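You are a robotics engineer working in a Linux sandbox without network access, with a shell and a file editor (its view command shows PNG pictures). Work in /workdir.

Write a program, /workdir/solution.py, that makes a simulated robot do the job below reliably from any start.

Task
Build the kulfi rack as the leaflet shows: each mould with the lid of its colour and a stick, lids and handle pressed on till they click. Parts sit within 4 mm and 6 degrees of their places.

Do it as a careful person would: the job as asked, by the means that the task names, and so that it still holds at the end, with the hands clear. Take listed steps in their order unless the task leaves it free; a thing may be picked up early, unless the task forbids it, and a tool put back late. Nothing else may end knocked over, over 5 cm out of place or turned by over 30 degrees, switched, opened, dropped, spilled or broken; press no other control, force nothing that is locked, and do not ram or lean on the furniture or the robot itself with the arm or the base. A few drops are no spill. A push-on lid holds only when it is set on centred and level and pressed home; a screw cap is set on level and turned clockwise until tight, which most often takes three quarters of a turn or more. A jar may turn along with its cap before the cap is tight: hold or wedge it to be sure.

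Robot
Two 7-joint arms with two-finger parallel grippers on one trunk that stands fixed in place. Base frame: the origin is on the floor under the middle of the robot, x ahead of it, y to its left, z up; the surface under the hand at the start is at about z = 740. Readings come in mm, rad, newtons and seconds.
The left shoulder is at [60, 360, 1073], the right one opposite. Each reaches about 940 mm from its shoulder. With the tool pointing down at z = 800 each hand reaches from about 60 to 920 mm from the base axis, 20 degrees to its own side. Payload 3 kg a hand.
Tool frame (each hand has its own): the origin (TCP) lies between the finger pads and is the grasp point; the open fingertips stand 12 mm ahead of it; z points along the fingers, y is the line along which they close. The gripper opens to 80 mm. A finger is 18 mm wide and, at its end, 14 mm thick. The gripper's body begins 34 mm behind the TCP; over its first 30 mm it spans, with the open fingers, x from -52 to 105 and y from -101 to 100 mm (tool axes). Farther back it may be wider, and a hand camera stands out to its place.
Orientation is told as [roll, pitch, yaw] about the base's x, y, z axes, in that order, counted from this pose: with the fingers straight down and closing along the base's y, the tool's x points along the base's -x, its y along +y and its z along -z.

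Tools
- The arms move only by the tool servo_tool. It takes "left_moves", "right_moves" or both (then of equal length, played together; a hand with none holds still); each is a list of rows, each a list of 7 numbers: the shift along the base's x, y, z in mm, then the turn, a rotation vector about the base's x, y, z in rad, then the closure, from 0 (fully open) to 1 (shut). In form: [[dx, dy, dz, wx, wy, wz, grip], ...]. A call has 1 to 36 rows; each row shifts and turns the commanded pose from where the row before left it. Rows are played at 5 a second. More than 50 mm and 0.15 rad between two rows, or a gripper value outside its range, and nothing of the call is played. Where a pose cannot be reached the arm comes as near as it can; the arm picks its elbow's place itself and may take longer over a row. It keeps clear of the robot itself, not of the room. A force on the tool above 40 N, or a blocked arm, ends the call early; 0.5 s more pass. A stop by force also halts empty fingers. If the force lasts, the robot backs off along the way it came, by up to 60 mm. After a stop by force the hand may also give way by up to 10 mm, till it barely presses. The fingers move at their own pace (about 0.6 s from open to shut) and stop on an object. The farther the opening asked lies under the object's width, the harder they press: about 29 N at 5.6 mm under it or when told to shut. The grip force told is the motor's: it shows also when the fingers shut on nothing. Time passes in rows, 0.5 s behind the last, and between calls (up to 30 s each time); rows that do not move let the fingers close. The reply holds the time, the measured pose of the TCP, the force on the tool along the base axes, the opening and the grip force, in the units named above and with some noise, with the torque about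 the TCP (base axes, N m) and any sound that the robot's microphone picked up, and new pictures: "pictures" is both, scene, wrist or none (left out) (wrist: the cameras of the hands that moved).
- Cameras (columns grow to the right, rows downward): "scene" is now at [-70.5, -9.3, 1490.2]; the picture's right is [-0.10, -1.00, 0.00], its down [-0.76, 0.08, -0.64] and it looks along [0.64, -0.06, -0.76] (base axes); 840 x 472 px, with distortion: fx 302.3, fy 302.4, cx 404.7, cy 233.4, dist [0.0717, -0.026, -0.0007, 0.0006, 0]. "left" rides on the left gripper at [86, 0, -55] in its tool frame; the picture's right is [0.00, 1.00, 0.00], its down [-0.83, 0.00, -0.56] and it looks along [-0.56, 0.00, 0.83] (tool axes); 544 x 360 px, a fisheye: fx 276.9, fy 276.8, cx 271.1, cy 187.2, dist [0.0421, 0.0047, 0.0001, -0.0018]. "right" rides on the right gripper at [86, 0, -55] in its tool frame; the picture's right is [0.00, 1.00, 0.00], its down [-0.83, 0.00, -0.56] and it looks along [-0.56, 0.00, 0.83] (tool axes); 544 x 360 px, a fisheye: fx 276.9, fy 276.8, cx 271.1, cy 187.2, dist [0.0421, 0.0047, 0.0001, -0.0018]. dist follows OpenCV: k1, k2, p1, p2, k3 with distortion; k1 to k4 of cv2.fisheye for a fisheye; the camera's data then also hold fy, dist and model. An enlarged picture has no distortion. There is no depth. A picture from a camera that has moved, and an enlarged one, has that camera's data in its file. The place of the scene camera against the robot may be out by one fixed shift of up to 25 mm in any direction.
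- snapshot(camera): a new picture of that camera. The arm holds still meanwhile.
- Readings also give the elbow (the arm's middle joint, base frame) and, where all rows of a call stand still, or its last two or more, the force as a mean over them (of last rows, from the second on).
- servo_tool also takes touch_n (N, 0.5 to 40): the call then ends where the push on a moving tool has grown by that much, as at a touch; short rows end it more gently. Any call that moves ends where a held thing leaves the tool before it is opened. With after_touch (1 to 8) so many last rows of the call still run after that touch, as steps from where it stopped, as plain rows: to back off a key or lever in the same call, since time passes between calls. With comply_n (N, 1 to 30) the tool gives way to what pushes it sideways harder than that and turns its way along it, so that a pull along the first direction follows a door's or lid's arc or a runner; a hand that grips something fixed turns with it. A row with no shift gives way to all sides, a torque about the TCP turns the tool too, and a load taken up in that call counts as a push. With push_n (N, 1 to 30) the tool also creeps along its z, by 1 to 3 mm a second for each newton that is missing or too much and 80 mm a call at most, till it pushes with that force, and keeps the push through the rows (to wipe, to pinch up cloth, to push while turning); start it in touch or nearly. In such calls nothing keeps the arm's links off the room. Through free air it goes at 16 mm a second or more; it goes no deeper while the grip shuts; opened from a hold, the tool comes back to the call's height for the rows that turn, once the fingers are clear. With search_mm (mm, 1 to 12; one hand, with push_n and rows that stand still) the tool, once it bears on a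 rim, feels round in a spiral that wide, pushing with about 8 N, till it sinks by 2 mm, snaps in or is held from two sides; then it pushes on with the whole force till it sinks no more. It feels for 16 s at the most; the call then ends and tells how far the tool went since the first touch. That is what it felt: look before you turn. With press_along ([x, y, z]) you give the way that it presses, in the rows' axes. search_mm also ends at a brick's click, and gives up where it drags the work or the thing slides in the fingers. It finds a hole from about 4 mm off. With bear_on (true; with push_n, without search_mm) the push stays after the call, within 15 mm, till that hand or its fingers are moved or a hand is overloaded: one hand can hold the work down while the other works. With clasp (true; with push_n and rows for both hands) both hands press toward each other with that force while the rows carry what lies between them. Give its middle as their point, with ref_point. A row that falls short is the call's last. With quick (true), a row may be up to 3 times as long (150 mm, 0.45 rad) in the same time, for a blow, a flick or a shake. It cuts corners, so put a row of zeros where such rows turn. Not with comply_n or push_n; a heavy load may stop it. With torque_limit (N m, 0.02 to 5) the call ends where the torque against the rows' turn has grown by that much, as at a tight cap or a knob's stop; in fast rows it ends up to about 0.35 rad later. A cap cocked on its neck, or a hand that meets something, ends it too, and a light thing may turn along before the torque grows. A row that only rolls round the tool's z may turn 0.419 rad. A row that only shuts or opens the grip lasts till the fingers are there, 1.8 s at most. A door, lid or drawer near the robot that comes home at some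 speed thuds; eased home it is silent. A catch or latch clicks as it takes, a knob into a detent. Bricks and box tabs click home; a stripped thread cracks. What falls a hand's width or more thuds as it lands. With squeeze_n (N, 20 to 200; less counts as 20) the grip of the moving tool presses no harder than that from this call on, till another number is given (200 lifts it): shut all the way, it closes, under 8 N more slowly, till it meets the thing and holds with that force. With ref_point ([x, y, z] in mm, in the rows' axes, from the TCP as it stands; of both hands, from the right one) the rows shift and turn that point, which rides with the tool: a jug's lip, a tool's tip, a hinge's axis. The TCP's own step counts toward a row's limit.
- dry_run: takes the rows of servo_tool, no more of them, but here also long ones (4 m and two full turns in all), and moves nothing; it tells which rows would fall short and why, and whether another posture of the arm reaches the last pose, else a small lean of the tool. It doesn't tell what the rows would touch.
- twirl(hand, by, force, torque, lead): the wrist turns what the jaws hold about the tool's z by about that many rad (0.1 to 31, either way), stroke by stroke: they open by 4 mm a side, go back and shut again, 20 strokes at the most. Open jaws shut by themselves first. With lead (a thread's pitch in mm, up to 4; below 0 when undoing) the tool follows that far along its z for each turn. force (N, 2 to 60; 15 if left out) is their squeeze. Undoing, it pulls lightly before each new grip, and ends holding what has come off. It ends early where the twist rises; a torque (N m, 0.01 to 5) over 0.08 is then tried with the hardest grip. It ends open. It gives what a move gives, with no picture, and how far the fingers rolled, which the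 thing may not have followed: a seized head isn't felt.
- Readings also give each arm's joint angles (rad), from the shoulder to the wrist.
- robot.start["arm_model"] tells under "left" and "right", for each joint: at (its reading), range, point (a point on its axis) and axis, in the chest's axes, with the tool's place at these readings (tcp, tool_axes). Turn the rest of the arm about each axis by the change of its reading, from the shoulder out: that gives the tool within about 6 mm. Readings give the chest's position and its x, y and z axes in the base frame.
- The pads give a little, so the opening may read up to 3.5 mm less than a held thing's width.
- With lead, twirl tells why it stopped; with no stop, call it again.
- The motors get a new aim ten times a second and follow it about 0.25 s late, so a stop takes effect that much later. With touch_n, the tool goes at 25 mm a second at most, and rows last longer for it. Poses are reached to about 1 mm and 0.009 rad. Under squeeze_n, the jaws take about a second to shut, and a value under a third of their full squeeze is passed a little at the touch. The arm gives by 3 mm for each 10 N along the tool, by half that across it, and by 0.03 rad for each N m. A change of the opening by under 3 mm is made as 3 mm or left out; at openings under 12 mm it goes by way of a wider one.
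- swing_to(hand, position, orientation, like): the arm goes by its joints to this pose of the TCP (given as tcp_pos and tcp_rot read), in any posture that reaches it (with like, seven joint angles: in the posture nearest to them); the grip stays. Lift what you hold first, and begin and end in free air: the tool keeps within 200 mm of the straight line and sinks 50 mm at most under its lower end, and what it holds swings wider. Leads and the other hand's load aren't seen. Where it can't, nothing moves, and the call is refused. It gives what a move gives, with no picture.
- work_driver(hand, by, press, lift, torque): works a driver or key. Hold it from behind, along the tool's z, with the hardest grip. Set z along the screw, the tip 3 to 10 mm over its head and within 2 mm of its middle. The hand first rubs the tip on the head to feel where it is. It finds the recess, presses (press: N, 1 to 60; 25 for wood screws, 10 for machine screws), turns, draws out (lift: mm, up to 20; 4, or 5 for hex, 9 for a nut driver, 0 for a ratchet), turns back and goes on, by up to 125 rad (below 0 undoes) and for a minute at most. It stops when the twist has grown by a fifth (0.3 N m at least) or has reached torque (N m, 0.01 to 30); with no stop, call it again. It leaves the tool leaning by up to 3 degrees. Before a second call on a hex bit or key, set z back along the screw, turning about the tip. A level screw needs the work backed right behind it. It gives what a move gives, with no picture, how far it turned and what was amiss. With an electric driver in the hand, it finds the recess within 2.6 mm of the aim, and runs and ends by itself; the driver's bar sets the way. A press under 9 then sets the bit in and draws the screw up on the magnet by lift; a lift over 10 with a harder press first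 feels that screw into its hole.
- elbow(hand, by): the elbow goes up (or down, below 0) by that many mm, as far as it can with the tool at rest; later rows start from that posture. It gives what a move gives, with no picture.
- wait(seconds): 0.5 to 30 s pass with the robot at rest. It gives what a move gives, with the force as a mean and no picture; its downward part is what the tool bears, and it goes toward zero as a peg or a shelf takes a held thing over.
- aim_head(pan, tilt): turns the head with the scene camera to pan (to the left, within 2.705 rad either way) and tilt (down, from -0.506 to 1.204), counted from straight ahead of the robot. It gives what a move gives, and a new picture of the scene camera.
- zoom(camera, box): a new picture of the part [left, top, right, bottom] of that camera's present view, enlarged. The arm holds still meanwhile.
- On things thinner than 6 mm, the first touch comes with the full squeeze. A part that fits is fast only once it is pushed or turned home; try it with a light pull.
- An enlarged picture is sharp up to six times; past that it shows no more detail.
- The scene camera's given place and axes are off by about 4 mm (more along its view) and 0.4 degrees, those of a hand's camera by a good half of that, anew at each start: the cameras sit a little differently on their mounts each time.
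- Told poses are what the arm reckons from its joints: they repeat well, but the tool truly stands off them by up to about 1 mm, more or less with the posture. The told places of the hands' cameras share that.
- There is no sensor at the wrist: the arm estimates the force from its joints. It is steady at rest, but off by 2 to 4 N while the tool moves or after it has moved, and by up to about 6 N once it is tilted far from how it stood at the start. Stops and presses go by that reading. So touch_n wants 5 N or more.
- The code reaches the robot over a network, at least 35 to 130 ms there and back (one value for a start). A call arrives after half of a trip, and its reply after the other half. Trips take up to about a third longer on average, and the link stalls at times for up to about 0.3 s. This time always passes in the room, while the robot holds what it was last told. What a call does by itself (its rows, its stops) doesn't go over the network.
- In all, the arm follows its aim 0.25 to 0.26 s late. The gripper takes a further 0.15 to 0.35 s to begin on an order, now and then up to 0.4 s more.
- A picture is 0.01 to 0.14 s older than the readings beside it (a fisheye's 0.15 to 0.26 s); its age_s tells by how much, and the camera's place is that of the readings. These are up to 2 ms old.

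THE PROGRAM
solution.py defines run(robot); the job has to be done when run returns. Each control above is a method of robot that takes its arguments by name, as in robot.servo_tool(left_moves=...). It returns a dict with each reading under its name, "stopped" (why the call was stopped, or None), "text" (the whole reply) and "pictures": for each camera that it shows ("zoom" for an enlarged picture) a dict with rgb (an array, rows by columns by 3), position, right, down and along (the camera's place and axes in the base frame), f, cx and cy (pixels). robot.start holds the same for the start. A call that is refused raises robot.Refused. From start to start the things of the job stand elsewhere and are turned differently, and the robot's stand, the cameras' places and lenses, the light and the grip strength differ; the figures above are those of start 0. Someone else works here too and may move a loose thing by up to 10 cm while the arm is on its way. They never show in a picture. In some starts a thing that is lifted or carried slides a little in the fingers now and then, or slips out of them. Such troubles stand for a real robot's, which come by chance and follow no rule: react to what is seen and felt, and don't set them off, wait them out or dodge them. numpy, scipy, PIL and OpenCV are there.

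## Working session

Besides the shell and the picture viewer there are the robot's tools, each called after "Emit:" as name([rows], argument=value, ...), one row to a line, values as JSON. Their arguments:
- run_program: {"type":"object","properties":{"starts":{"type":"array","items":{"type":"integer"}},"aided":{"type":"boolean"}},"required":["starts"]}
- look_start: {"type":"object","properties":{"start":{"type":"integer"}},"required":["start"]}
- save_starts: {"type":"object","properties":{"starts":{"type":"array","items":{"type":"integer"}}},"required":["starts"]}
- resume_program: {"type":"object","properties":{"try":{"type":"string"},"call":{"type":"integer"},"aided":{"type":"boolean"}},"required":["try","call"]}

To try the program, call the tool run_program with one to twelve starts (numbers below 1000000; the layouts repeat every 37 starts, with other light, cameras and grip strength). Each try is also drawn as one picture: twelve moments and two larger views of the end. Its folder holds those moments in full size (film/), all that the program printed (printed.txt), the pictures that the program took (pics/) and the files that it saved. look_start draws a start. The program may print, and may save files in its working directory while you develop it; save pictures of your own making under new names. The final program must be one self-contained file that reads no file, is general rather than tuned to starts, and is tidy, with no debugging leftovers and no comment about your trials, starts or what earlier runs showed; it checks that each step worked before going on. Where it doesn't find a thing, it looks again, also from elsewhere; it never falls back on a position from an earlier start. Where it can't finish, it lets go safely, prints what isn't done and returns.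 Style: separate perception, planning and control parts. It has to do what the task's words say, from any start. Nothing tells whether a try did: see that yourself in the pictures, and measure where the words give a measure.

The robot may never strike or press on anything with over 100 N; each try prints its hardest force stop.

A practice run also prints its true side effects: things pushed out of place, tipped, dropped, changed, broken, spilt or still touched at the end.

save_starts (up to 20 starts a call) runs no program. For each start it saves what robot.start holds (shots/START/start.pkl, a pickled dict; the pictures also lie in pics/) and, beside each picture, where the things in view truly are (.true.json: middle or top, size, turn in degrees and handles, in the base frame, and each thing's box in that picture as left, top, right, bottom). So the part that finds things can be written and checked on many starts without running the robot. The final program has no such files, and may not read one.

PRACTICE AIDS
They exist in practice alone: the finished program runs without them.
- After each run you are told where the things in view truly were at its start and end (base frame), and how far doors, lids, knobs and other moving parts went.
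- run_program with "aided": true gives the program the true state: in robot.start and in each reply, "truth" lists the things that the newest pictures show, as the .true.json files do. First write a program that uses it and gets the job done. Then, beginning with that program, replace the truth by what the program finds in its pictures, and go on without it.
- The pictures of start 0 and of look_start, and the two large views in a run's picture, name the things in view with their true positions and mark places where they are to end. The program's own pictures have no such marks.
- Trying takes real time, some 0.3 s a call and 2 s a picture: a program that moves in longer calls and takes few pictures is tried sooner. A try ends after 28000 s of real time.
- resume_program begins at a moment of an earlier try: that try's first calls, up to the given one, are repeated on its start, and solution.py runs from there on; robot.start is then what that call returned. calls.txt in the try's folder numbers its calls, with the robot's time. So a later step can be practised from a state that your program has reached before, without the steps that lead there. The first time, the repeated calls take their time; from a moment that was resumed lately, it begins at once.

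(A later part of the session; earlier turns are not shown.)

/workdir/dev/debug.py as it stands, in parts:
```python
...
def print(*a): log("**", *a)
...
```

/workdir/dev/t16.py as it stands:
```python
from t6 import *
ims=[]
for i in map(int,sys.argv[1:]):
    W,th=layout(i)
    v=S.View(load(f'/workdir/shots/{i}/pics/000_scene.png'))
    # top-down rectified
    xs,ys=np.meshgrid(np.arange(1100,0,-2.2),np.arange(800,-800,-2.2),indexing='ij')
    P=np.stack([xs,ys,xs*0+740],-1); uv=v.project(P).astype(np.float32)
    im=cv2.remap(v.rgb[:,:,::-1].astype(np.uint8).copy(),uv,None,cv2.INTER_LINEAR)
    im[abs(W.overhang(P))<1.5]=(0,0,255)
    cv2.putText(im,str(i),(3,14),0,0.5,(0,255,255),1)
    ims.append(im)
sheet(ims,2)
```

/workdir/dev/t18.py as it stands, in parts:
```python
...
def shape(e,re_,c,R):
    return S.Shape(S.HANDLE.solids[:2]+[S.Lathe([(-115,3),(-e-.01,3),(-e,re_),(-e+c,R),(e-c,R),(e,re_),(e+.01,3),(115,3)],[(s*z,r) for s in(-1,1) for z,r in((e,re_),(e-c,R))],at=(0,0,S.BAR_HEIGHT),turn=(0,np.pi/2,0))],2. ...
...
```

Emit:
run_program(starts=[19,20,21,22,23,24,25,26], aided=true)

```text
start 19: the program ran to its end; ended at 1042 s after 506 calls; force stops 0; side effects: none; picture: runs/025_start19/film.png
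truly, at the start (base frame, mm): kulfi rack base middle [691.0, -10.0, 753.0], turned -143.0 degrees; rack post middle [535.0, -153.0, 782.0], turned -140.0 degrees; rack post middle [480.0, -200.0, 782.0], turned -140.0 degrees; holed deck middle [566.0, 119.0, 762.0], turned -137.0 degrees; orange kulfi mould middle [869.0, 142.0, 782.0], turned -85.0 degrees; bamboo stick middle [574.0, -172.0, 810.0], turned -140.0 degrees; green kulfi mould middle [759.0, 197.0, 782.0], turned -149.0 degrees; bamboo stick middle [547.0, -195.0, 810.0], turned -140.0 degrees; pink kulfi mould middle [884.0, 240.0, 782.0], turned 116.0 degrees; bamboo stick middle [520.0, -219.0, 810.0], turned -140.0 degrees; purple kulfi mould middle [712.0, 258.0, 782.0], turned 52.0 degrees; bamboo stick middle [492.0, -242.0, 810.0], turned -140.0 degrees; orange mould lid middle [388.0, -99.0, 749.0], turned 35.0 degrees; green mould lid middle [437.0, -29.0, 749.0], turned -142.0 degrees; pink mould lid middle [430.0, -164.0, 749.0], turned -138.0 degrees; purple mould lid middle [470.0, -114.0, 749.0], turned -136.0 degrees
truly, at the end (base frame, mm): kulfi rack base middle [691.0, -10.0, 753.0], turned -143.0 degrees; rack post middle [594.0, -84.0, 784.0], turned -127.0 degrees; rack post middle [789.0, 63.0, 784.0], turned -129.0 degrees; holed deck middle [692.0, -10.0, 800.0], turned 37.0 degrees; orange kulfi mould middle [757.0, 37.0, 792.0], turned -86.0 degrees; bamboo stick middle [757.0, 38.0, 817.0], turned -137.0 degrees; green kulfi mould middle [715.0, 6.0, 792.0], turned -164.0 degrees; bamboo stick middle [545.0, -195.0, 810.0], turned -141.0 degrees; pink kulfi mould middle [881.0, 184.0, 758.0], turned 169.0 degrees; bamboo stick middle [515.0, -192.0, 750.0], turned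 -117.0 degrees; purple kulfi mould middle [599.0, 33.0, 762.0], turned 47.0 degrees; bamboo stick middle [715.0, 6.0, 817.0], turned -133.0 degrees; orange mould lid middle [757.0, 37.0, 837.0], turned 108.0 degrees; green mould lid middle [715.0, 6.0, 837.0], turned -142.0 degrees; pink mould lid middle [430.0, -164.0, 749.0], turned -138.0 degrees; purple mould lid middle [470.0, -114.0, 749.0], turned -136.0 degrees

start 20: the program ran to its end; ended at 1978 s after 855 calls; force stops 0; side effects: none; picture: runs/025_start20/film.png
truly, at the start (base frame, mm): kulfi rack base middle [489.0, 96.0, 753.0], turned -98.0 degrees; rack post middle [633.0, -146.0, 782.0], turned -90.0 degrees; rack post middle [632.0, -218.0, 782.0], turned -90.0 degrees; holed deck middle [298.0, 37.0, 762.0], turned -91.0 degrees; orange kulfi mould middle [373.0, 243.0, 782.0], turned -164.0 degrees; bamboo stick middle [673.0, -128.0, 810.0], turned -90.0 degrees; green kulfi mould middle [302.0, 262.0, 782.0], turned 80.0 degrees; bamboo stick middle [673.0, -164.0, 810.0], turned -90.0 degrees; pink kulfi mould middle [538.0, 366.0, 782.0], turned -168.0 degrees; bamboo stick middle [673.0, -200.0, 810.0], turned -90.0 degrees; purple kulfi mould middle [430.0, 328.0, 782.0], turned 96.0 degrees; bamboo stick middle [672.0, -236.0, 810.0], turned -90.0 degrees; orange mould lid middle [337.0, -243.0, 749.0], turned -87.0 degrees; green mould lid middle [303.0, -148.0, 749.0], turned -78.0 degrees; pink mould lid middle [451.0, -227.0, 749.0], turned -89.0 degrees; purple mould lid middle [511.0, -144.0, 749.0], turned 159.0 degrees
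truly, at the end (base frame, mm):

start 21: the program ran to its end; ended at 975 s after 489 calls; force stops 0; side effects: none; picture: runs/025_start21/film.png
truly, at the start (base frame, mm): kulfi rack base middle [602.0, -123.0, 753.0], turned -143.0 degrees; rack post middle [551.0, -367.0, 782.0], turned -122.0 degrees; rack post middle [512.0, -427.0, 782.0], turned -122.0 degrees; holed deck middle [467.0, -39.0, 762.0], turned -132.0 degrees; orange kulfi mould middle [809.0, 3.0, 782.0], turned 167.0 degrees; bamboo stick middle [594.0, -373.0, 810.0], turned -122.0 degrees; green kulfi mould middle [683.0, 106.0, 782.0], turned 106.0 degrees; bamboo stick middle [575.0, -403.0, 810.0], turned -122.0 degrees; pink kulfi mould middle [707.0, 198.0, 782.0], turned 81.0 degrees; bamboo stick middle [556.0, -434.0, 810.0], turned -122.0 degrees; purple kulfi mould middle [720.0, 36.0, 782.0], turned -126.0 degrees; bamboo stick middle [537.0, -464.0, 810.0], turned -122.0 degrees; orange mould lid middle [291.0, -249.0, 749.0], turned -113.0 degrees; green mould lid middle [358.0, -207.0, 749.0], turned 142.0 degrees; pink mould lid middle [359.0, -310.0, 749.0], turned 166.0 degrees; purple mould lid middle [455.0, -259.0, 749.0], turned -134.0 degrees
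truly, at the end (base frame, mm): kulfi rack base middle [602.0, -123.0, 753.0], turned -143.0 degrees; rack post middle [699.0, -49.0, 784.0], turned -31.0 degrees; rack post middle [505.0, -197.0, 784.0], turned 6.0 degrees; holed deck middle [603.0, -122.0, 800.0], turned 37.0 degrees; orange kulfi mould middle [667.0, -73.0, 792.0], turned 167.0 degrees; bamboo stick middle [666.0, -73.0, 818.0], turned -122.0 degrees; green kulfi mould middle [625.0, -106.0, 792.0], turned 112.0 degrees; bamboo stick middle [600.0, -289.0, 746.0], turned 157.0 degrees; pink kulfi mould middle [714.0, 85.0, 758.0], turned 59.0 degrees; bamboo stick middle [493.0, -125.0, 742.0], turned 135.0 degrees; purple kulfi mould middle [538.0, -172.0, 792.0], turned -71.0 degrees; orange mould lid middle [667.0, -73.0, 837.0], turned -117.0 degrees; green mould lid middle [625.0, -106.0, 837.0], turned 145.0 degrees; pink mould lid middle [359.0, -310.0, 749.0], turned 166.0 degrees; purple mould lid middle [538.0, -172.0, 837.0], turned -121.0 degrees; bow handle middle [602.0, -123.0, 859.0], turned -143.0 degrees

start 22: the program ran to its end; ended at 979 s after 500 calls; force stops 10, the hardest at 58 N; side effects: none; picture: runs/025_start22/film.png
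truly, at the start (base frame, mm): kulfi rack base middle [646.0, -117.0, 753.0], turned -116.0 degrees; rack post middle [505.0, -293.0, 782.0], turned -141.0 degrees; rack post middle [449.0, -339.0, 782.0], turned -141.0 degrees; holed deck middle [500.0, -6.0, 762.0], turned -130.0 degrees; orange kulfi mould middle [699.0, 137.0, 782.0], turned -153.0 degrees; bamboo stick middle [544.0, -313.0, 810.0], turned -141.0 degrees; green kulfi mould middle [798.0, 156.0, 782.0], turned 115.0 degrees; bamboo stick middle [516.0, -336.0, 810.0], turned -141.0 degrees; pink kulfi mould middle [764.0, 51.0, 782.0], turned 101.0 degrees; bamboo stick middle [489.0, -358.0, 810.0], turned -141.0 degrees; purple kulfi mould middle [841.0, 69.0, 782.0], turned -49.0 degrees; bamboo stick middle [461.0, -381.0, 810.0], turned -141.0 degrees; orange mould lid middle [386.0, -200.0, 749.0], turned -175.0 degrees; green mould lid middle [372.0, -314.0, 749.0], turned 110.0 degrees; pink mould lid middle [600.0, -497.0, 749.0], turned -89.0 degrees; purple mould lid middle [297.0, -230.0, 749.0], turned 102.0 degrees
truly, at the end (base frame, mm): kulfi rack base middle [646.0, -117.0, 753.0], turned -116.0 degrees; rack post middle [699.0, -7.0, 784.0], turned 11.0 degrees; rack post middle [592.0, -227.0, 784.0], turned -122.0 degrees; holed deck middle [646.0, -118.0, 800.0], turned 64.0 degrees; orange kulfi mould middle [680.0, -46.0, 792.0], turned -152.0 degrees; bamboo stick middle [657.0, -95.0, 817.0], turned -132.0 degrees; green kulfi mould middle [658.0, -94.0, 792.0], turned 123.0 degrees; bamboo stick middle [680.0, -46.0, 818.0], turned -132.0 degrees; pink kulfi mould middle [634.0, -142.0, 792.0], turned 123.0 degrees; bamboo stick middle [733.0, 2.0, 742.0],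 turned 35.0 degrees; purple kulfi mould middle [609.0, -190.0, 792.0], turned -146.0 degrees; bamboo stick middle [608.0, -190.0, 817.0], turned -138.0 degrees; orange mould lid middle [680.0, -46.0, 837.0], turned -171.0 degrees; green mould lid middle [658.0, -94.0, 837.0], turned 141.0 degrees; pink mould lid middle [600.0, -497.0, 749.0], turned -89.0 degrees; purple mould lid middle [609.0, -190.0, 837.0], turned 107.0 degrees

start 23: the program ran to its end; ended at 306 s after 117 calls; force stops 0; side effects: none; picture: runs/025_start23/film.png
truly, at the start (base frame, mm): kulfi rack base middle [505.0, 86.0, 753.0], turned -92.0 degrees; rack post middle [562.0, -119.0, 782.0], turned -91.0 degrees; rack post middle [561.0, -191.0, 782.0], turned -91.0 degrees; holed deck middle [378.0, 141.0, 762.0], turned -89.0 degrees; orange kulfi mould middle [590.0, 273.0, 782.0], turned 106.0 degrees; bamboo stick middle [602.0, -101.0, 810.0], turned -91.0 degrees; green kulfi mould middle [599.0, 170.0, 782.0], turned 136.0 degrees; bamboo stick middle [602.0, -137.0, 810.0], turned -91.0 degrees; pink kulfi mould middle [358.0, 325.0, 782.0], turned 117.0 degrees; bamboo stick middle [602.0, -173.0, 810.0], turned -91.0 degrees; purple kulfi mould middle [589.0, 342.0, 782.0], turned 53.0 degrees; bamboo stick middle [601.0, -209.0, 810.0], turned -91.0 degrees; orange mould lid middle [377.0, -69.0, 749.0], turned -42.0 degrees; green mould lid middle [760.0, -148.0, 749.0], turned -2.0 degrees; pink mould lid middle [423.0, -172.0, 749.0], turned 9.0 degrees; purple mould lid middle [334.0, -160.0, 749.0], turned 169.0 degrees
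truly, at the end (base frame, mm): kulfi rack base middle [505.0, 86.0, 753.0], turned -91.0 degrees; rack post middle [508.0, 208.0, 784.0], turned 110.0 degrees; rack post middle [532.0, -91.0, 749.0], turned 4.0 degrees; holed deck middle [378.0, 141.0, 762.0], turned -89.0 degrees; orange kulfi mould middle [590.0, 273.0, 782.0], turned 106.0 degrees; bamboo stick middle [602.0, -101.0, 810.0], turned -91.0 degrees; green kulfi mould middle [599.0, 170.0, 782.0], turned 136.0 degrees; bamboo stick middle [602.0, -137.0, 810.0], turned -91.0 degrees; pink kulfi mould middle [358.0, 325.0, 782.0], turned 117.0 degrees; bamboo stick middle [601.0, -173.0, 810.0], turned -91.0 degrees; purple kulfi mould middle [589.0, 342.0, 782.0], turned 53.0 degrees; bamboo stick middle [601.0, -209.0, 810.0], turned -91.0 degrees; orange mould lid middle [377.0, -69.0, 749.0], turned -42.0 degrees; green mould lid middle [760.0, -148.0, 749.0], turned -2.0 degrees; pink mould lid middle [423.0, -172.0, 749.0], turned 9.0 degrees; purple mould lid middle [334.0, -160.0, 749.0], turned 169.0 degrees

start 24: the program ran to its end; ended at 890 s after 448 calls; force stops 0; side effects: none; picture: runs/025_start24/film.png
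truly, at the start (base frame, mm): kulfi rack base middle [645.0, -88.0, 753.0], turned -135.0 degrees; rack post middle [520.0, -268.0, 782.0], turned -138.0 degrees; rack post middle [466.0, -317.0, 782.0], turned -138.0 degrees; holed deck middle [529.0, 8.0, 762.0], turned -128.0 degrees; orange kulfi mould middle [644.0, 159.0, 782.0], turned -28.0 degrees; bamboo stick middle [560.0, -286.0, 810.0], turned -138.0 degrees; green kulfi mould middle [799.0, 60.0, 782.0], turned 106.0 degrees; bamboo stick middle [533.0, -310.0, 810.0], turned -138.0 degrees; pink kulfi mould middle [743.0, 127.0, 782.0], turned -176.0 degrees; bamboo stick middle [507.0, -334.0, 810.0], turned -138.0 degrees; purple kulfi mould middle [730.0, 219.0, 782.0], turned -80.0 degrees; bamboo stick middle [480.0, -358.0, 810.0], turned -138.0 degrees; orange mould lid middle [429.0, -213.0, 749.0], turned -13.0 degrees; green mould lid middle [352.0, -149.0, 749.0], turned 104.0 degrees; pink mould lid middle [382.0, -285.0, 749.0], turned -31.0 degrees; purple mould lid middle [595.0, -346.0, 749.0], turned 146.0 degrees
truly, at the end (base frame, mm): kulfi rack base middle [645.0, -88.0, 753.0], turned -135.0 degrees; rack post middle [529.0, -277.0, 784.0], turned -144.0 degrees; rack post middle [732.0, -1.0, 784.0], turned -30.0 degrees; holed deck middle [529.0, 8.0, 762.0], turned -128.0 degrees; orange kulfi mould middle [644.0, 159.0, 782.0], turned -28.0 degrees; bamboo stick middle [558.0, -287.0, 810.0], turned -135.0 degrees; green kulfi mould middle [799.0, 60.0, 782.0], turned 106.0 degrees; bamboo stick middle [532.0, -311.0, 810.0], turned -135.0 degrees; pink kulfi mould middle [743.0, 127.0, 782.0], turned -176.0 degrees; bamboo stick middle [505.0, -335.0, 810.0],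 turned -136.0 degrees; purple kulfi mould middle [730.0, 219.0, 782.0], turned -80.0 degrees; bamboo stick middle [479.0, -360.0, 810.0], turned -136.0 degrees; orange mould lid middle [429.0, -213.0, 749.0], turned -13.0 degrees; green mould lid middle [352.0, -149.0, 749.0], turned 104.0 degrees; pink mould lid middle [382.0, -285.0, 749.0], turned -31.0 degrees; purple mould lid middle [595.0, -346.0, 749.0], turned 146.0 degrees

start 25: the program ran to its end; ended at 1260 s after 631 calls; force stops 0; side effects: ku mould0 on the floor; picture: runs/025_start25/film.png
truly, at the start (base frame, mm): kulfi rack base middle [637.0, -143.0, 753.0], turned -132.0 degrees; rack post middle [548.0, -370.0, 782.0], turned -150.0 degrees; rack post middle [486.0, -406.0, 782.0], turned -150.0 degrees; holed deck middle [483.0, -19.0, 762.0], turned -137.0 degrees; orange kulfi mould middle [623.0, 125.0, 782.0], turned 144.0 degrees; bamboo stick middle [583.0, -395.0, 810.0], turned -150.0 degrees; green kulfi mould middle [739.0, 18.0, 782.0], turned 92.0 degrees; bamboo stick middle [552.0, -414.0, 810.0], turned -150.0 degrees; pink kulfi mould middle [835.0, -28.0, 782.0], turned 130.0 degrees; bamboo stick middle [521.0, -432.0, 810.0], turned -150.0 degrees; purple kulfi mould middle [792.0, 109.0, 782.0], turned -89.0 degrees; bamboo stick middle [490.0, -450.0, 810.0], turned -150.0 degrees; orange mould lid middle [267.0, -255.0, 749.0], turned 61.0 degrees; green mould lid middle [343.0, -220.0, 749.0], turned -43.0 degrees; pink mould lid middle [384.0, -372.0, 749.0], turned -30.0 degrees; purple mould lid middle [449.0, -320.0, 749.0], turned -154.0 degrees
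truly, at the end (base frame, mm): kulfi rack base middle [637.0, -143.0, 753.0], turned -132.0 degrees; rack post middle [719.0, -53.0, 784.0], turned -42.0 degrees; rack post middle [554.0, -233.0, 784.0], turned -117.0 degrees; holed deck middle [636.0, -143.0, 800.0], turned 47.0 degrees; orange kulfi mould middle [109.0, 312.0, 18.0], turned -145.0 degrees; bamboo stick middle [616.0, -163.0, 817.0], turned -141.0 degrees; green kulfi mould middle [653.0, -122.0, 792.0], turned 92.0 degrees; bamboo stick middle [661.0, -214.0, 742.0], turned -54.0 degrees; pink kulfi mould middle [617.0, -163.0, 792.0], turned 125.0 degrees; bamboo stick middle [653.0, -122.0, 817.0], turned -140.0 degrees; purple kulfi mould middle [581.0, -202.0, 792.0], turned -95.0 degrees; bamboo stick middle [580.0, -203.0, 818.0], turned -147.0 degrees; orange mould lid middle [267.0, -255.0, 749.0], turned 61.0 degrees; green mould lid middle [653.0, -122.0, 837.0], turned -43.0 degrees; pink mould lid middle [617.0, -163.0, 837.0], turned -12.0 degrees; purple mould lid middle [581.0, -202.0, 837.0], turned -91.0 degrees

start 26: the program ran to its end; ended at 845 s after 416 calls; force stops 0; side effects: none; picture: runs/025_start26/film.png
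truly, at the start (base frame, mm): kulfi rack base middle [560.0, 31.0, 753.0], turned -86.0 degrees; rack post middle [594.0, -180.0, 782.0], turned -97.0 degrees; rack post middle [586.0, -252.0, 782.0], turned -97.0 degrees; holed deck middle [422.0, 35.0, 762.0], turned -90.0 degrees; orange kulfi mould middle [590.0, 274.0, 782.0], turned 66.0 degrees; bamboo stick middle [636.0, -167.0, 810.0], turned -97.0 degrees; green kulfi mould middle [440.0, 321.0, 782.0], turned 87.0 degrees; bamboo stick middle [632.0, -203.0, 810.0], turned -97.0 degrees; pink kulfi mould middle [516.0, 269.0, 782.0], turned 155.0 degrees; bamboo stick middle [628.0, -238.0, 810.0], turned -97.0 degrees; purple kulfi mould middle [552.0, 372.0, 782.0], turned -67.0 degrees; bamboo stick middle [624.0, -274.0, 810.0], turned -97.0 degrees; orange mould lid middle [406.0, -256.0, 749.0], turned -162.0 degrees; green mould lid middle [426.0, -159.0, 749.0], turned -120.0 degrees; pink mould lid middle [513.0, -254.0, 749.0], turned 151.0 degrees; purple mould lid middle [500.0, -161.0, 749.0], turned -88.0 degrees
truly, at the end (base frame, mm): kulfi rack base middle [560.0, 31.0, 753.0], turned -86.0 degrees; rack post middle [552.0, 152.0, 784.0], turned 42.0 degrees; holed deck middle [560.0, 30.0, 800.0], turned 94.0 degrees; orange kulfi mould middle [555.0, 111.0, 792.0], turned 94.0 degrees; bamboo stick middle [636.0, -167.0, 810.0], turned -97.0 degrees; green kulfi mould middle [558.0, 57.0, 792.0], turned 110.0 degrees; bamboo stick middle [560.0, 2.0, 818.0], turned -91.0 degrees; pink kulfi mould middle [561.0, 2.0, 792.0], turned 179.0 degrees; bamboo stick middle [558.0, 56.0, 817.0], turned -91.0 degrees; purple kulfi mould middle [566.0, -51.0, 792.0], turned -65.0 degrees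; bamboo stick middle [555.0, 110.0, 817.0], turned -88.0 degrees; orange mould lid middle [555.0, 111.0, 837.0], turned -132.0 degrees; green mould lid middle [558.0, 57.0, 837.0], turned -119.0 degrees; pink mould lid middle [561.0, 2.0, 837.0], turned -175.0 degrees; purple mould lid middle [497.0, -102.0, 749.0], turned 1.0 degrees; bow handle middle [560.0, 31.0, 859.0], turned -86.0 degrees
```

```bash
cd /workdir; for s in 19 20 21 22 23 24 25 26; do echo "== $s"; grep -E "\*\*" runs/025_start$s/log.txt | grep -vE "untwist|\*\* locate|DROPPED|slipped" | cut -c1-140 | sed 's/  */ /g' | awk '{k=$0; sub(/^ *[0-9]+ /,"",k); if (seen[substr(k,1,36)]++<1) print}' ; done
```

```text
== 19
 331 ** LANDED orange mould True [-232.6 -15. 41.1] lean 0 dir 167 TRUE [-233. -15.8 40.9] 0
 399 ** LANDED green mould True [-178.2 -125.5 41.9] lean 0 dir 166 TRUE [-178. -125.8 41.3] 0
 491 ** LANDED pink mould True [-267.7 -41.2 16.3] lean 85 dir 51 TRUE [-267.7 -42.3 16.8] 85
 531 ** LANDED purple mould True [ 48.3 -91.2 22.9] lean 78 dir 100 TRUE [ 47.9 -91.4 22.2] 78
 570 ** pink mould: no part can be brought there
 570 ** SKIP ['pink mould', 'purple mould']
 668 ** SKIP ['pink lid', 'purple lid']
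 709 ** orange stick: the stick does not go in
 824 ** green stick: the fingers closed to 0 mm, not on the stick
 847 ** LANDED stick True [231.9 64.6 56.8] lean 0 dir 39 TRUE [226.5 61.9 71.2] 0
 881 ** LANDED stick True [298.3 65.3 70.4] lean 2 dir 91 TRUE [298.8 65.6 72.6] 2
 916 ** SKIP ['pink stick', 'purple stick']
 994 ** LANDED handle True [ 19.6 -134.7 64.4] lean 0 dir 170
 1042 ** The rack is built.
== 20
 171 ** LANDED holder True [252.1 199.8 23.9] lean 0 dir 3
 216 ** LANDED post True [148.6 98.2 8. ] lean 90 dir 5 TRUE [149.2 99.1 8.5] 90
 370 ** LANDED deck True [ 84.7 -195.9 23.5] lean 0 dir 82 TRUE [ 84.4 -194.9 21.6] 0
 485 ** LANDED green mould True [-122.3 -219.9 16.6] lean 85 dir 85 TRUE [-123.3 -219.1 17.8] 85
 763 ** LANDED orange lid True [ 353.8 -105.8 9. ] lean 0 dir 92 TRUE [ 353.8 -105.8 8.3] 0
 910 ** LANDED purple lid True [260.6 32.4 8.9] lean 180 dir 159
 952 ** purple lid: no part can be brought there
 952 ** SKIP ['purple lid']
 984 ** LANDED stick True [304.4 225.7 68.5] lean 1 dir 91
 1055 ** LANDED stick True [-7.6 61.7 2.4] lean 90 dir 4
 1101 ** LANDED stick True [ 65.2 -122. 2.4] lean 90 dir 6
 1147 ** LANDED stick True [66.4 86.1 2. ] lean 90 dir 6
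 1192 ** green stick: no part can be brought there
 1192 ** SKIP ['green stick', 'pink stick', 'purple stick']
 1908 ** handle: no part can be brought there
 1945 ** LANDED handle True [ 94.7 -100.6 10.7] lean 87 dir 119
 1962 ** LANDED stick True [ 4.3 -105.4 2.2] lean 90 dir 30
 1970 ** SKIP ['handle']
 1978 ** The rack is built.
== 21
 370 ** LANDED pink mould True [-215.4 -97.5 16.4] lean 85 dir 104 TRUE [-214.7 -97.4 17.8] 85
 467 ** pink mould: no part can be brought there
 467 ** SKIP ['pink mould']
 594 ** LANDED purple lid True [188.1 5.9 10.3] lean 0 dir 147 TRUE [188. 5.9 9.6] 0
 602 ** purple lid: the purple lid is not where it was
 619 ** LANDED purple lid True [229.7 -33.5 10.6] lean 0 dir 143 TRUE [229.7 -33.4 9.7] 0
 651 ** SKIP ['pink lid']
 681 ** LANDED stick True [102.9 131.5 7. ] lean 93 dir 43 TRUE [102.4 131.2 6.2] 94
 804 ** LANDED stick True [ 222.4 -186.8 -0.3] lean 90 dir 8 TRUE [ 88.4 -64.1 2.5] 90
 865 ** purple stick: no part can be brought there
 865 ** SKIP ['pink stick', 'purple stick']
 927 ** LANDED handle True [ 30.4 -26.5 58. ] lean 1 dir 33
 975 ** The rack is built.
== 22
 265 ** LANDED post True [285.8 -80.4 42.9] lean 0 dir 125 TRUE [285.6 -81. 43.1] 0
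 546 ** LANDED purple mould True [-229.8 26.7 17.5] lean 85 dir 48 TRUE [-230. 27.1 17.2] 85
 674 ** pink lid: the right arm was stopped: stopped in row 21 (right hand): the force on the tool passed its limit at 40 N (the readings a
 750 ** SKIP ['pink lid']
 795 ** LANDED stick True [-145.9 27.1 1.8] lean 90 dir 60 TRUE [-146.3 26.4 1.4] 90
 901 ** LANDED stick True [319. -53. 70.6] lean 0 dir 60 TRUE [318.3 -53.1 71.8] 0
 936 ** SKIP ['pink stick']
 979 ** The rack is built.
== 23
 272 ** LANDED post True [175.3 33.2 7.9] lean 90 dir 6 TRUE [175.5 32.3 9.3] 90
 302 ** right post: no part can be brought there
 302 ** SKIP ['right post']
 302 ** SKIP ['deck']
 302 ** SKIP ['orange mould', 'green mould', 'pink mould', 'purple mould']
 302 ** SKIP ['orange lid', 'green lid', 'pink lid', 'purple lid']
 302 ** SKIP ['orange stick', 'green stick', 'pink stick', 'purple stick']
 302 ** SKIP ['handle']
 306 ** The rack is built.
== 24
 765 ** LANDED post False [217. 38.4 42.2] lean 0 dir 160 TRUE [215.9 50.8 44.4] 26
 803 ** LANDED post True [228.9 63. 4.5] lean 90 dir 86 TRUE [215.9 50.8 44.4] 26
 886 ** right post: no part can be brought there
 886 ** SKIP ['right post']
 886 ** SKIP ['deck']
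 886 ** SKIP ['orange mould', 'green mould', 'pink mould', 'purple mould']
 886 ** SKIP ['orange lid', 'green lid', 'pink lid', 'purple lid']
 886 ** SKIP ['orange stick', 'green stick', 'pink stick', 'purple stick']
 886 ** SKIP ['handle']
 890 ** The rack is built.
== 25
 205 ** LANDED post True [206.2 82. 41.6] lean 0 dir 110 TRUE [205.8 82.6 41.8] 0
 338 ** LANDED deck True [-13.6 -61.1 10.2] lean 13 dir 90 TRUE [-14.3 -59.8 8.1] 167
 753 ** LANDED orange mould True [-167.9 137.8 17.3] lean 85 dir 168 TRUE [ 21.8 -698.3 -719.5] 85
 910 ** orange mould: no part can be brought there
 910 ** SKIP ['orange mould']
 1031 ** LANDED purple lid True [199.6 -41.1 8.9] lean 1 dir 84 TRUE [199.6 -39.7 9.4] 0
 1068 ** SKIP ['orange lid']
 1140 ** LANDED stick True [36.4 66. 1.9] lean 90 dir 168 TRUE [35.7 67.1 1.6] 90
 1217 ** SKIP ['orange stick']
 1260 ** The rack is built.
== 26
 320 ** LANDED orange mould True [-237.2 48. 41.9] lean 0 dir 84 TRUE [-237.4 47.7 41.8] 0
 595 ** LANDED purple lid True [128.2 -71. 17.2] lean 0 dir 166 TRUE [128.8 -70.6 8.8] 180
 632 ** purple lid: no part can be brought there
 632 ** SKIP ['purple lid']
 730 ** SKIP ['purple stick']
 800 ** LANDED handle True [ -9.4 -91.3 64.2] lean 0 dir 170
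 844 ** The rack is built.
```

```bash
cd /workdir && n=$(grep -n "STEP pink lid" runs/025_start22/log.txt | head -1 | cut -d: -f1); sed -n "$n,+12p" runs/025_start22/log.txt | cut -c1-260; grep "STEP pink lid" runs/025_start22/log.txt | cut -c1-80; echo; sed -n '162,206p' runs/024_start35/log.txt | grep -vE "servo|fit" | grep -E "dry|STEP|\*\*" | cut -c1-330 | head -14
```

```text
  668 STEP pink lid r+0:2 [ 599.6 -498.5  749.6]
  674    #315 r 24  [ 598.8 -498.3  907.8] [-1.4 -0.6 -6.6] F [-0.1  1.4  0.3] gap 64.1 stopped in row 21 (right hand): the force on the tool passed its limit at 40 N (the readings are from after the stop)
  674 ** pink lid: the right arm was stopped: stopped in row 21 (right hand): the force on the tool passed its limit at 40 N (the readings are from after the stop); the commanded pose is now the measured one
  674 STEP pink lid r-7:3 [ 599.6 -498.5  749.6]
  678    #317 r 17  [ 594.6 -496.3  997.3] [-2.9 -9.9  5. ] F [-0.7  1.3 -0.5] gap 64.1 stopped in row 11 (right hand): the force on the tool passed its limit at 43 N (the readings are from after the stop)
  678 ** pink lid: the right arm was stopped: stopped in row 11 (right hand): the force on the tool passed its limit at 43 N (the readings are from after the stop); the commanded pose is now the measured one
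  678 STEP pink lid r+7:5 [ 599.6 -498.5  749.6]
  682    #319 r 36  [ 587.5 -496.1 1197.3] [-1.6 -9.4  8.9] F [-5.7  1.6 -0.4] gap 64.1 stopped in row 13 (right hand): the force on the tool passed its limit at 58 N (the readings are from after the stop)
  682 ** pink lid: the right arm was stopped: stopped in row 13 (right hand): the force on the tool passed its limit at 58 N (the readings are from after the stop); the commanded pose is now the measured one
  682 STEP pink lid r-14:7 [ 599.6 -498.5  749.6]
  685    #321 r 18  [ 588.6 -495.5 1173.7] [-2.5 -9.2  9.4] F [0.2 0.9 0.3] gap 64.1 stopped in row 5 (right hand): the force on the tool passed its limit at 40 N (the readings are from after the stop)
  685 ** pink lid: the right arm was stopped: stopped in row 5 (right hand): the force on the tool passed its limit at 40 N (the readings are from after the stop); the commanded pose is now the measured one
  685 STEP pink lid r-21:9 [ 599.6 -498.5  749.6]
  668 STEP pink lid r+0:2 [ 599.6 -498.5  749.6]
  674 STEP pink lid r-7:3 [ 599.6 -498.5  749.6]
  678 STEP pink lid r+7:5 [ 599.6 -498.5  749.6]
  682 STEP pink lid r-14:7 [ 599.6 -498.5  749.6]
  685 STEP pink lid r-21:9 [ 599.6 -498.5  749.6]
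  689 STEP pink lid r+0:10 [ 599.6 -498.5  749.6]
  692 STEP pink lid r-7:11 [ 599.6 -498.5  749.6]
  695 STEP pink lid r+14:13 [ 599.6 -498.5  749.6]
  700 STEP pink lid r+7:13 [ 599.6 -498.5  749.6]
  703 STEP pink lid r-14:15 [ 599.6 -498.5  749.6]

  240 STEP deck r-21/:96 ASIDE [345.6 337.1 760. ] [362.6 336.7 764.5]
  276    #121 dry_run right hand would fall short: row 10, 11, 12, 13, 14, 15, 16, 17, 18, 19, 20 (row 10: the arm would meet the other arm; short by 0.0 mm and 0.157 rad; another posture of the arm reaches the last pose)
  276    #122 dry_run right hand would fall short: row 10, 11, 12, 13, 14, 15, 16, 17, 18, 19, 20 (row 10: the arm would meet the other arm; short by 0.0 mm and 0.157 rad; another posture of the arm reaches the last pose)
  276 STEP deck r-14:92 ASIDE [345.6 337.1 760. ] [345.6 337.1 764.5]
  305    #142 dry_run right hand would fall short: row 10, 11, 12, 13, 14, 15, 16, 17, 18, 19, 20 (row 10: the arm would meet the other arm; short by 0.0 mm and 0.192 rad; another posture of the arm reaches the last pose)
  305    #143 dry_run right hand would fall short: row 10, 11, 12, 13, 14, 15, 16, 17, 18, 19, 20 (row 10: the arm would meet the other arm; short by 0.0 mm and 0.192 rad; another posture of the arm reaches the last pose)
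  305 STEP deck r-14:92 ASIDE [345.6 337.1 760. ] [345.6 337.1 764.5]
```

```bash
cd /workdir/dev && python3 t16.py 22 >/dev/null 2>&1; python3 - <<'E'
import cv2,glob,numpy as np
a=cv2.imread('/tmp/m.png')[:,:728]; fs=sorted(glob.glob('/workdir/runs/025_start22/film/*.png')); print([f.split('/')[-1] for f in fs])
b=cv2.imread(fs[9]); b=cv2.resize(b,(int(640*a.shape[0]/400),a.shape[0])); cv2.imwrite('/tmp/m.png',np.hstack([a,b])[:,:1500])
E
```

```text
['00_0s.png', '01_47s.png', '02_93s.png', '03_123s.png', '04_159s.png', '05_240s.png', '06_309s.png', '07_430s.png', '08_538s.png', '09_674s.png', '10_923s.png', '11_979s.png']
```

View /tmp/m.png

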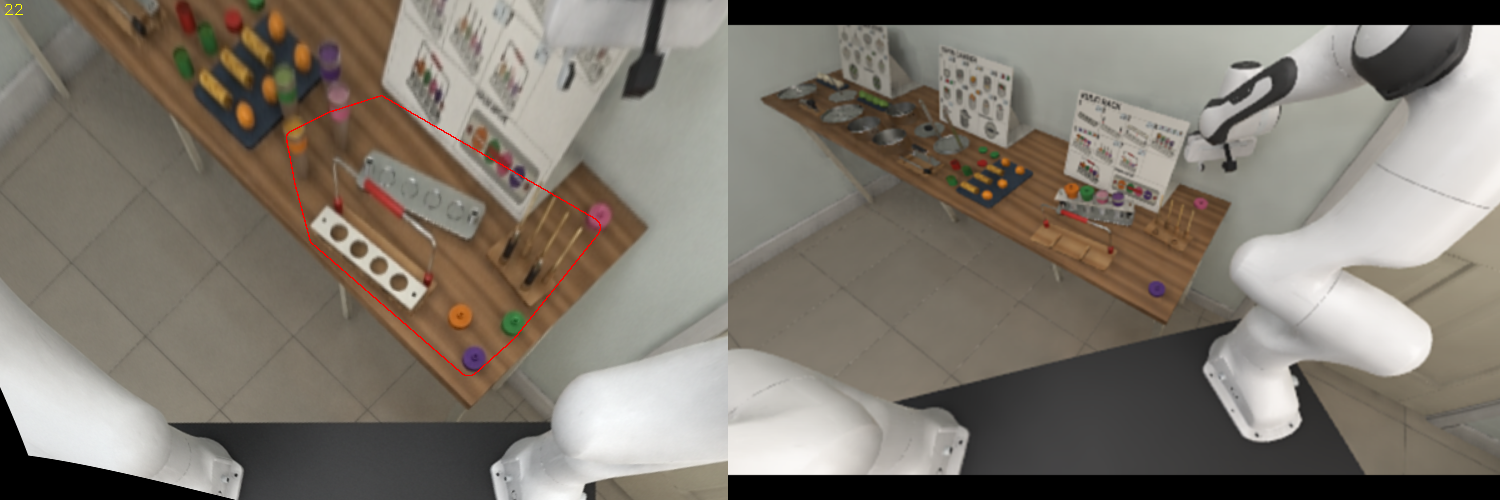

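```bash
cd /workdir; ls; wc -l src/*.py; ls runs | tail -20; cat build.sh
```

```text
__pycache__
build.sh
dev
mont.py
pics
runs
shots
solution.py
src
start0
tab.py
   398 src/a_geometry.py
   303 src/b_fit.py
   260 src/c_find.py
   430 src/d_plan.py
   290 src/e_control.py
   267 src/f_watch.py
   319 src/g_job.py
  2267 total
024_start1
024_start10
024_start12
024_start13
024_start14
024_start15
024_start16
024_start17
024_start2
024_start35
024_start5
024_start6
025_start19
025_start20
025_start21
025_start22
025_start23
025_start24
025_start25
025_start26
#!/bin/bash
# ./build.sh [debug [extra files]]
cd /workdir; cat src/*.py > solution.py
if [ "$1" = debug ]; then cat dev/debug.py "${@:2}" >> solution.py; fi
python3 -m py_compile solution.py && wc -l solution.py
```

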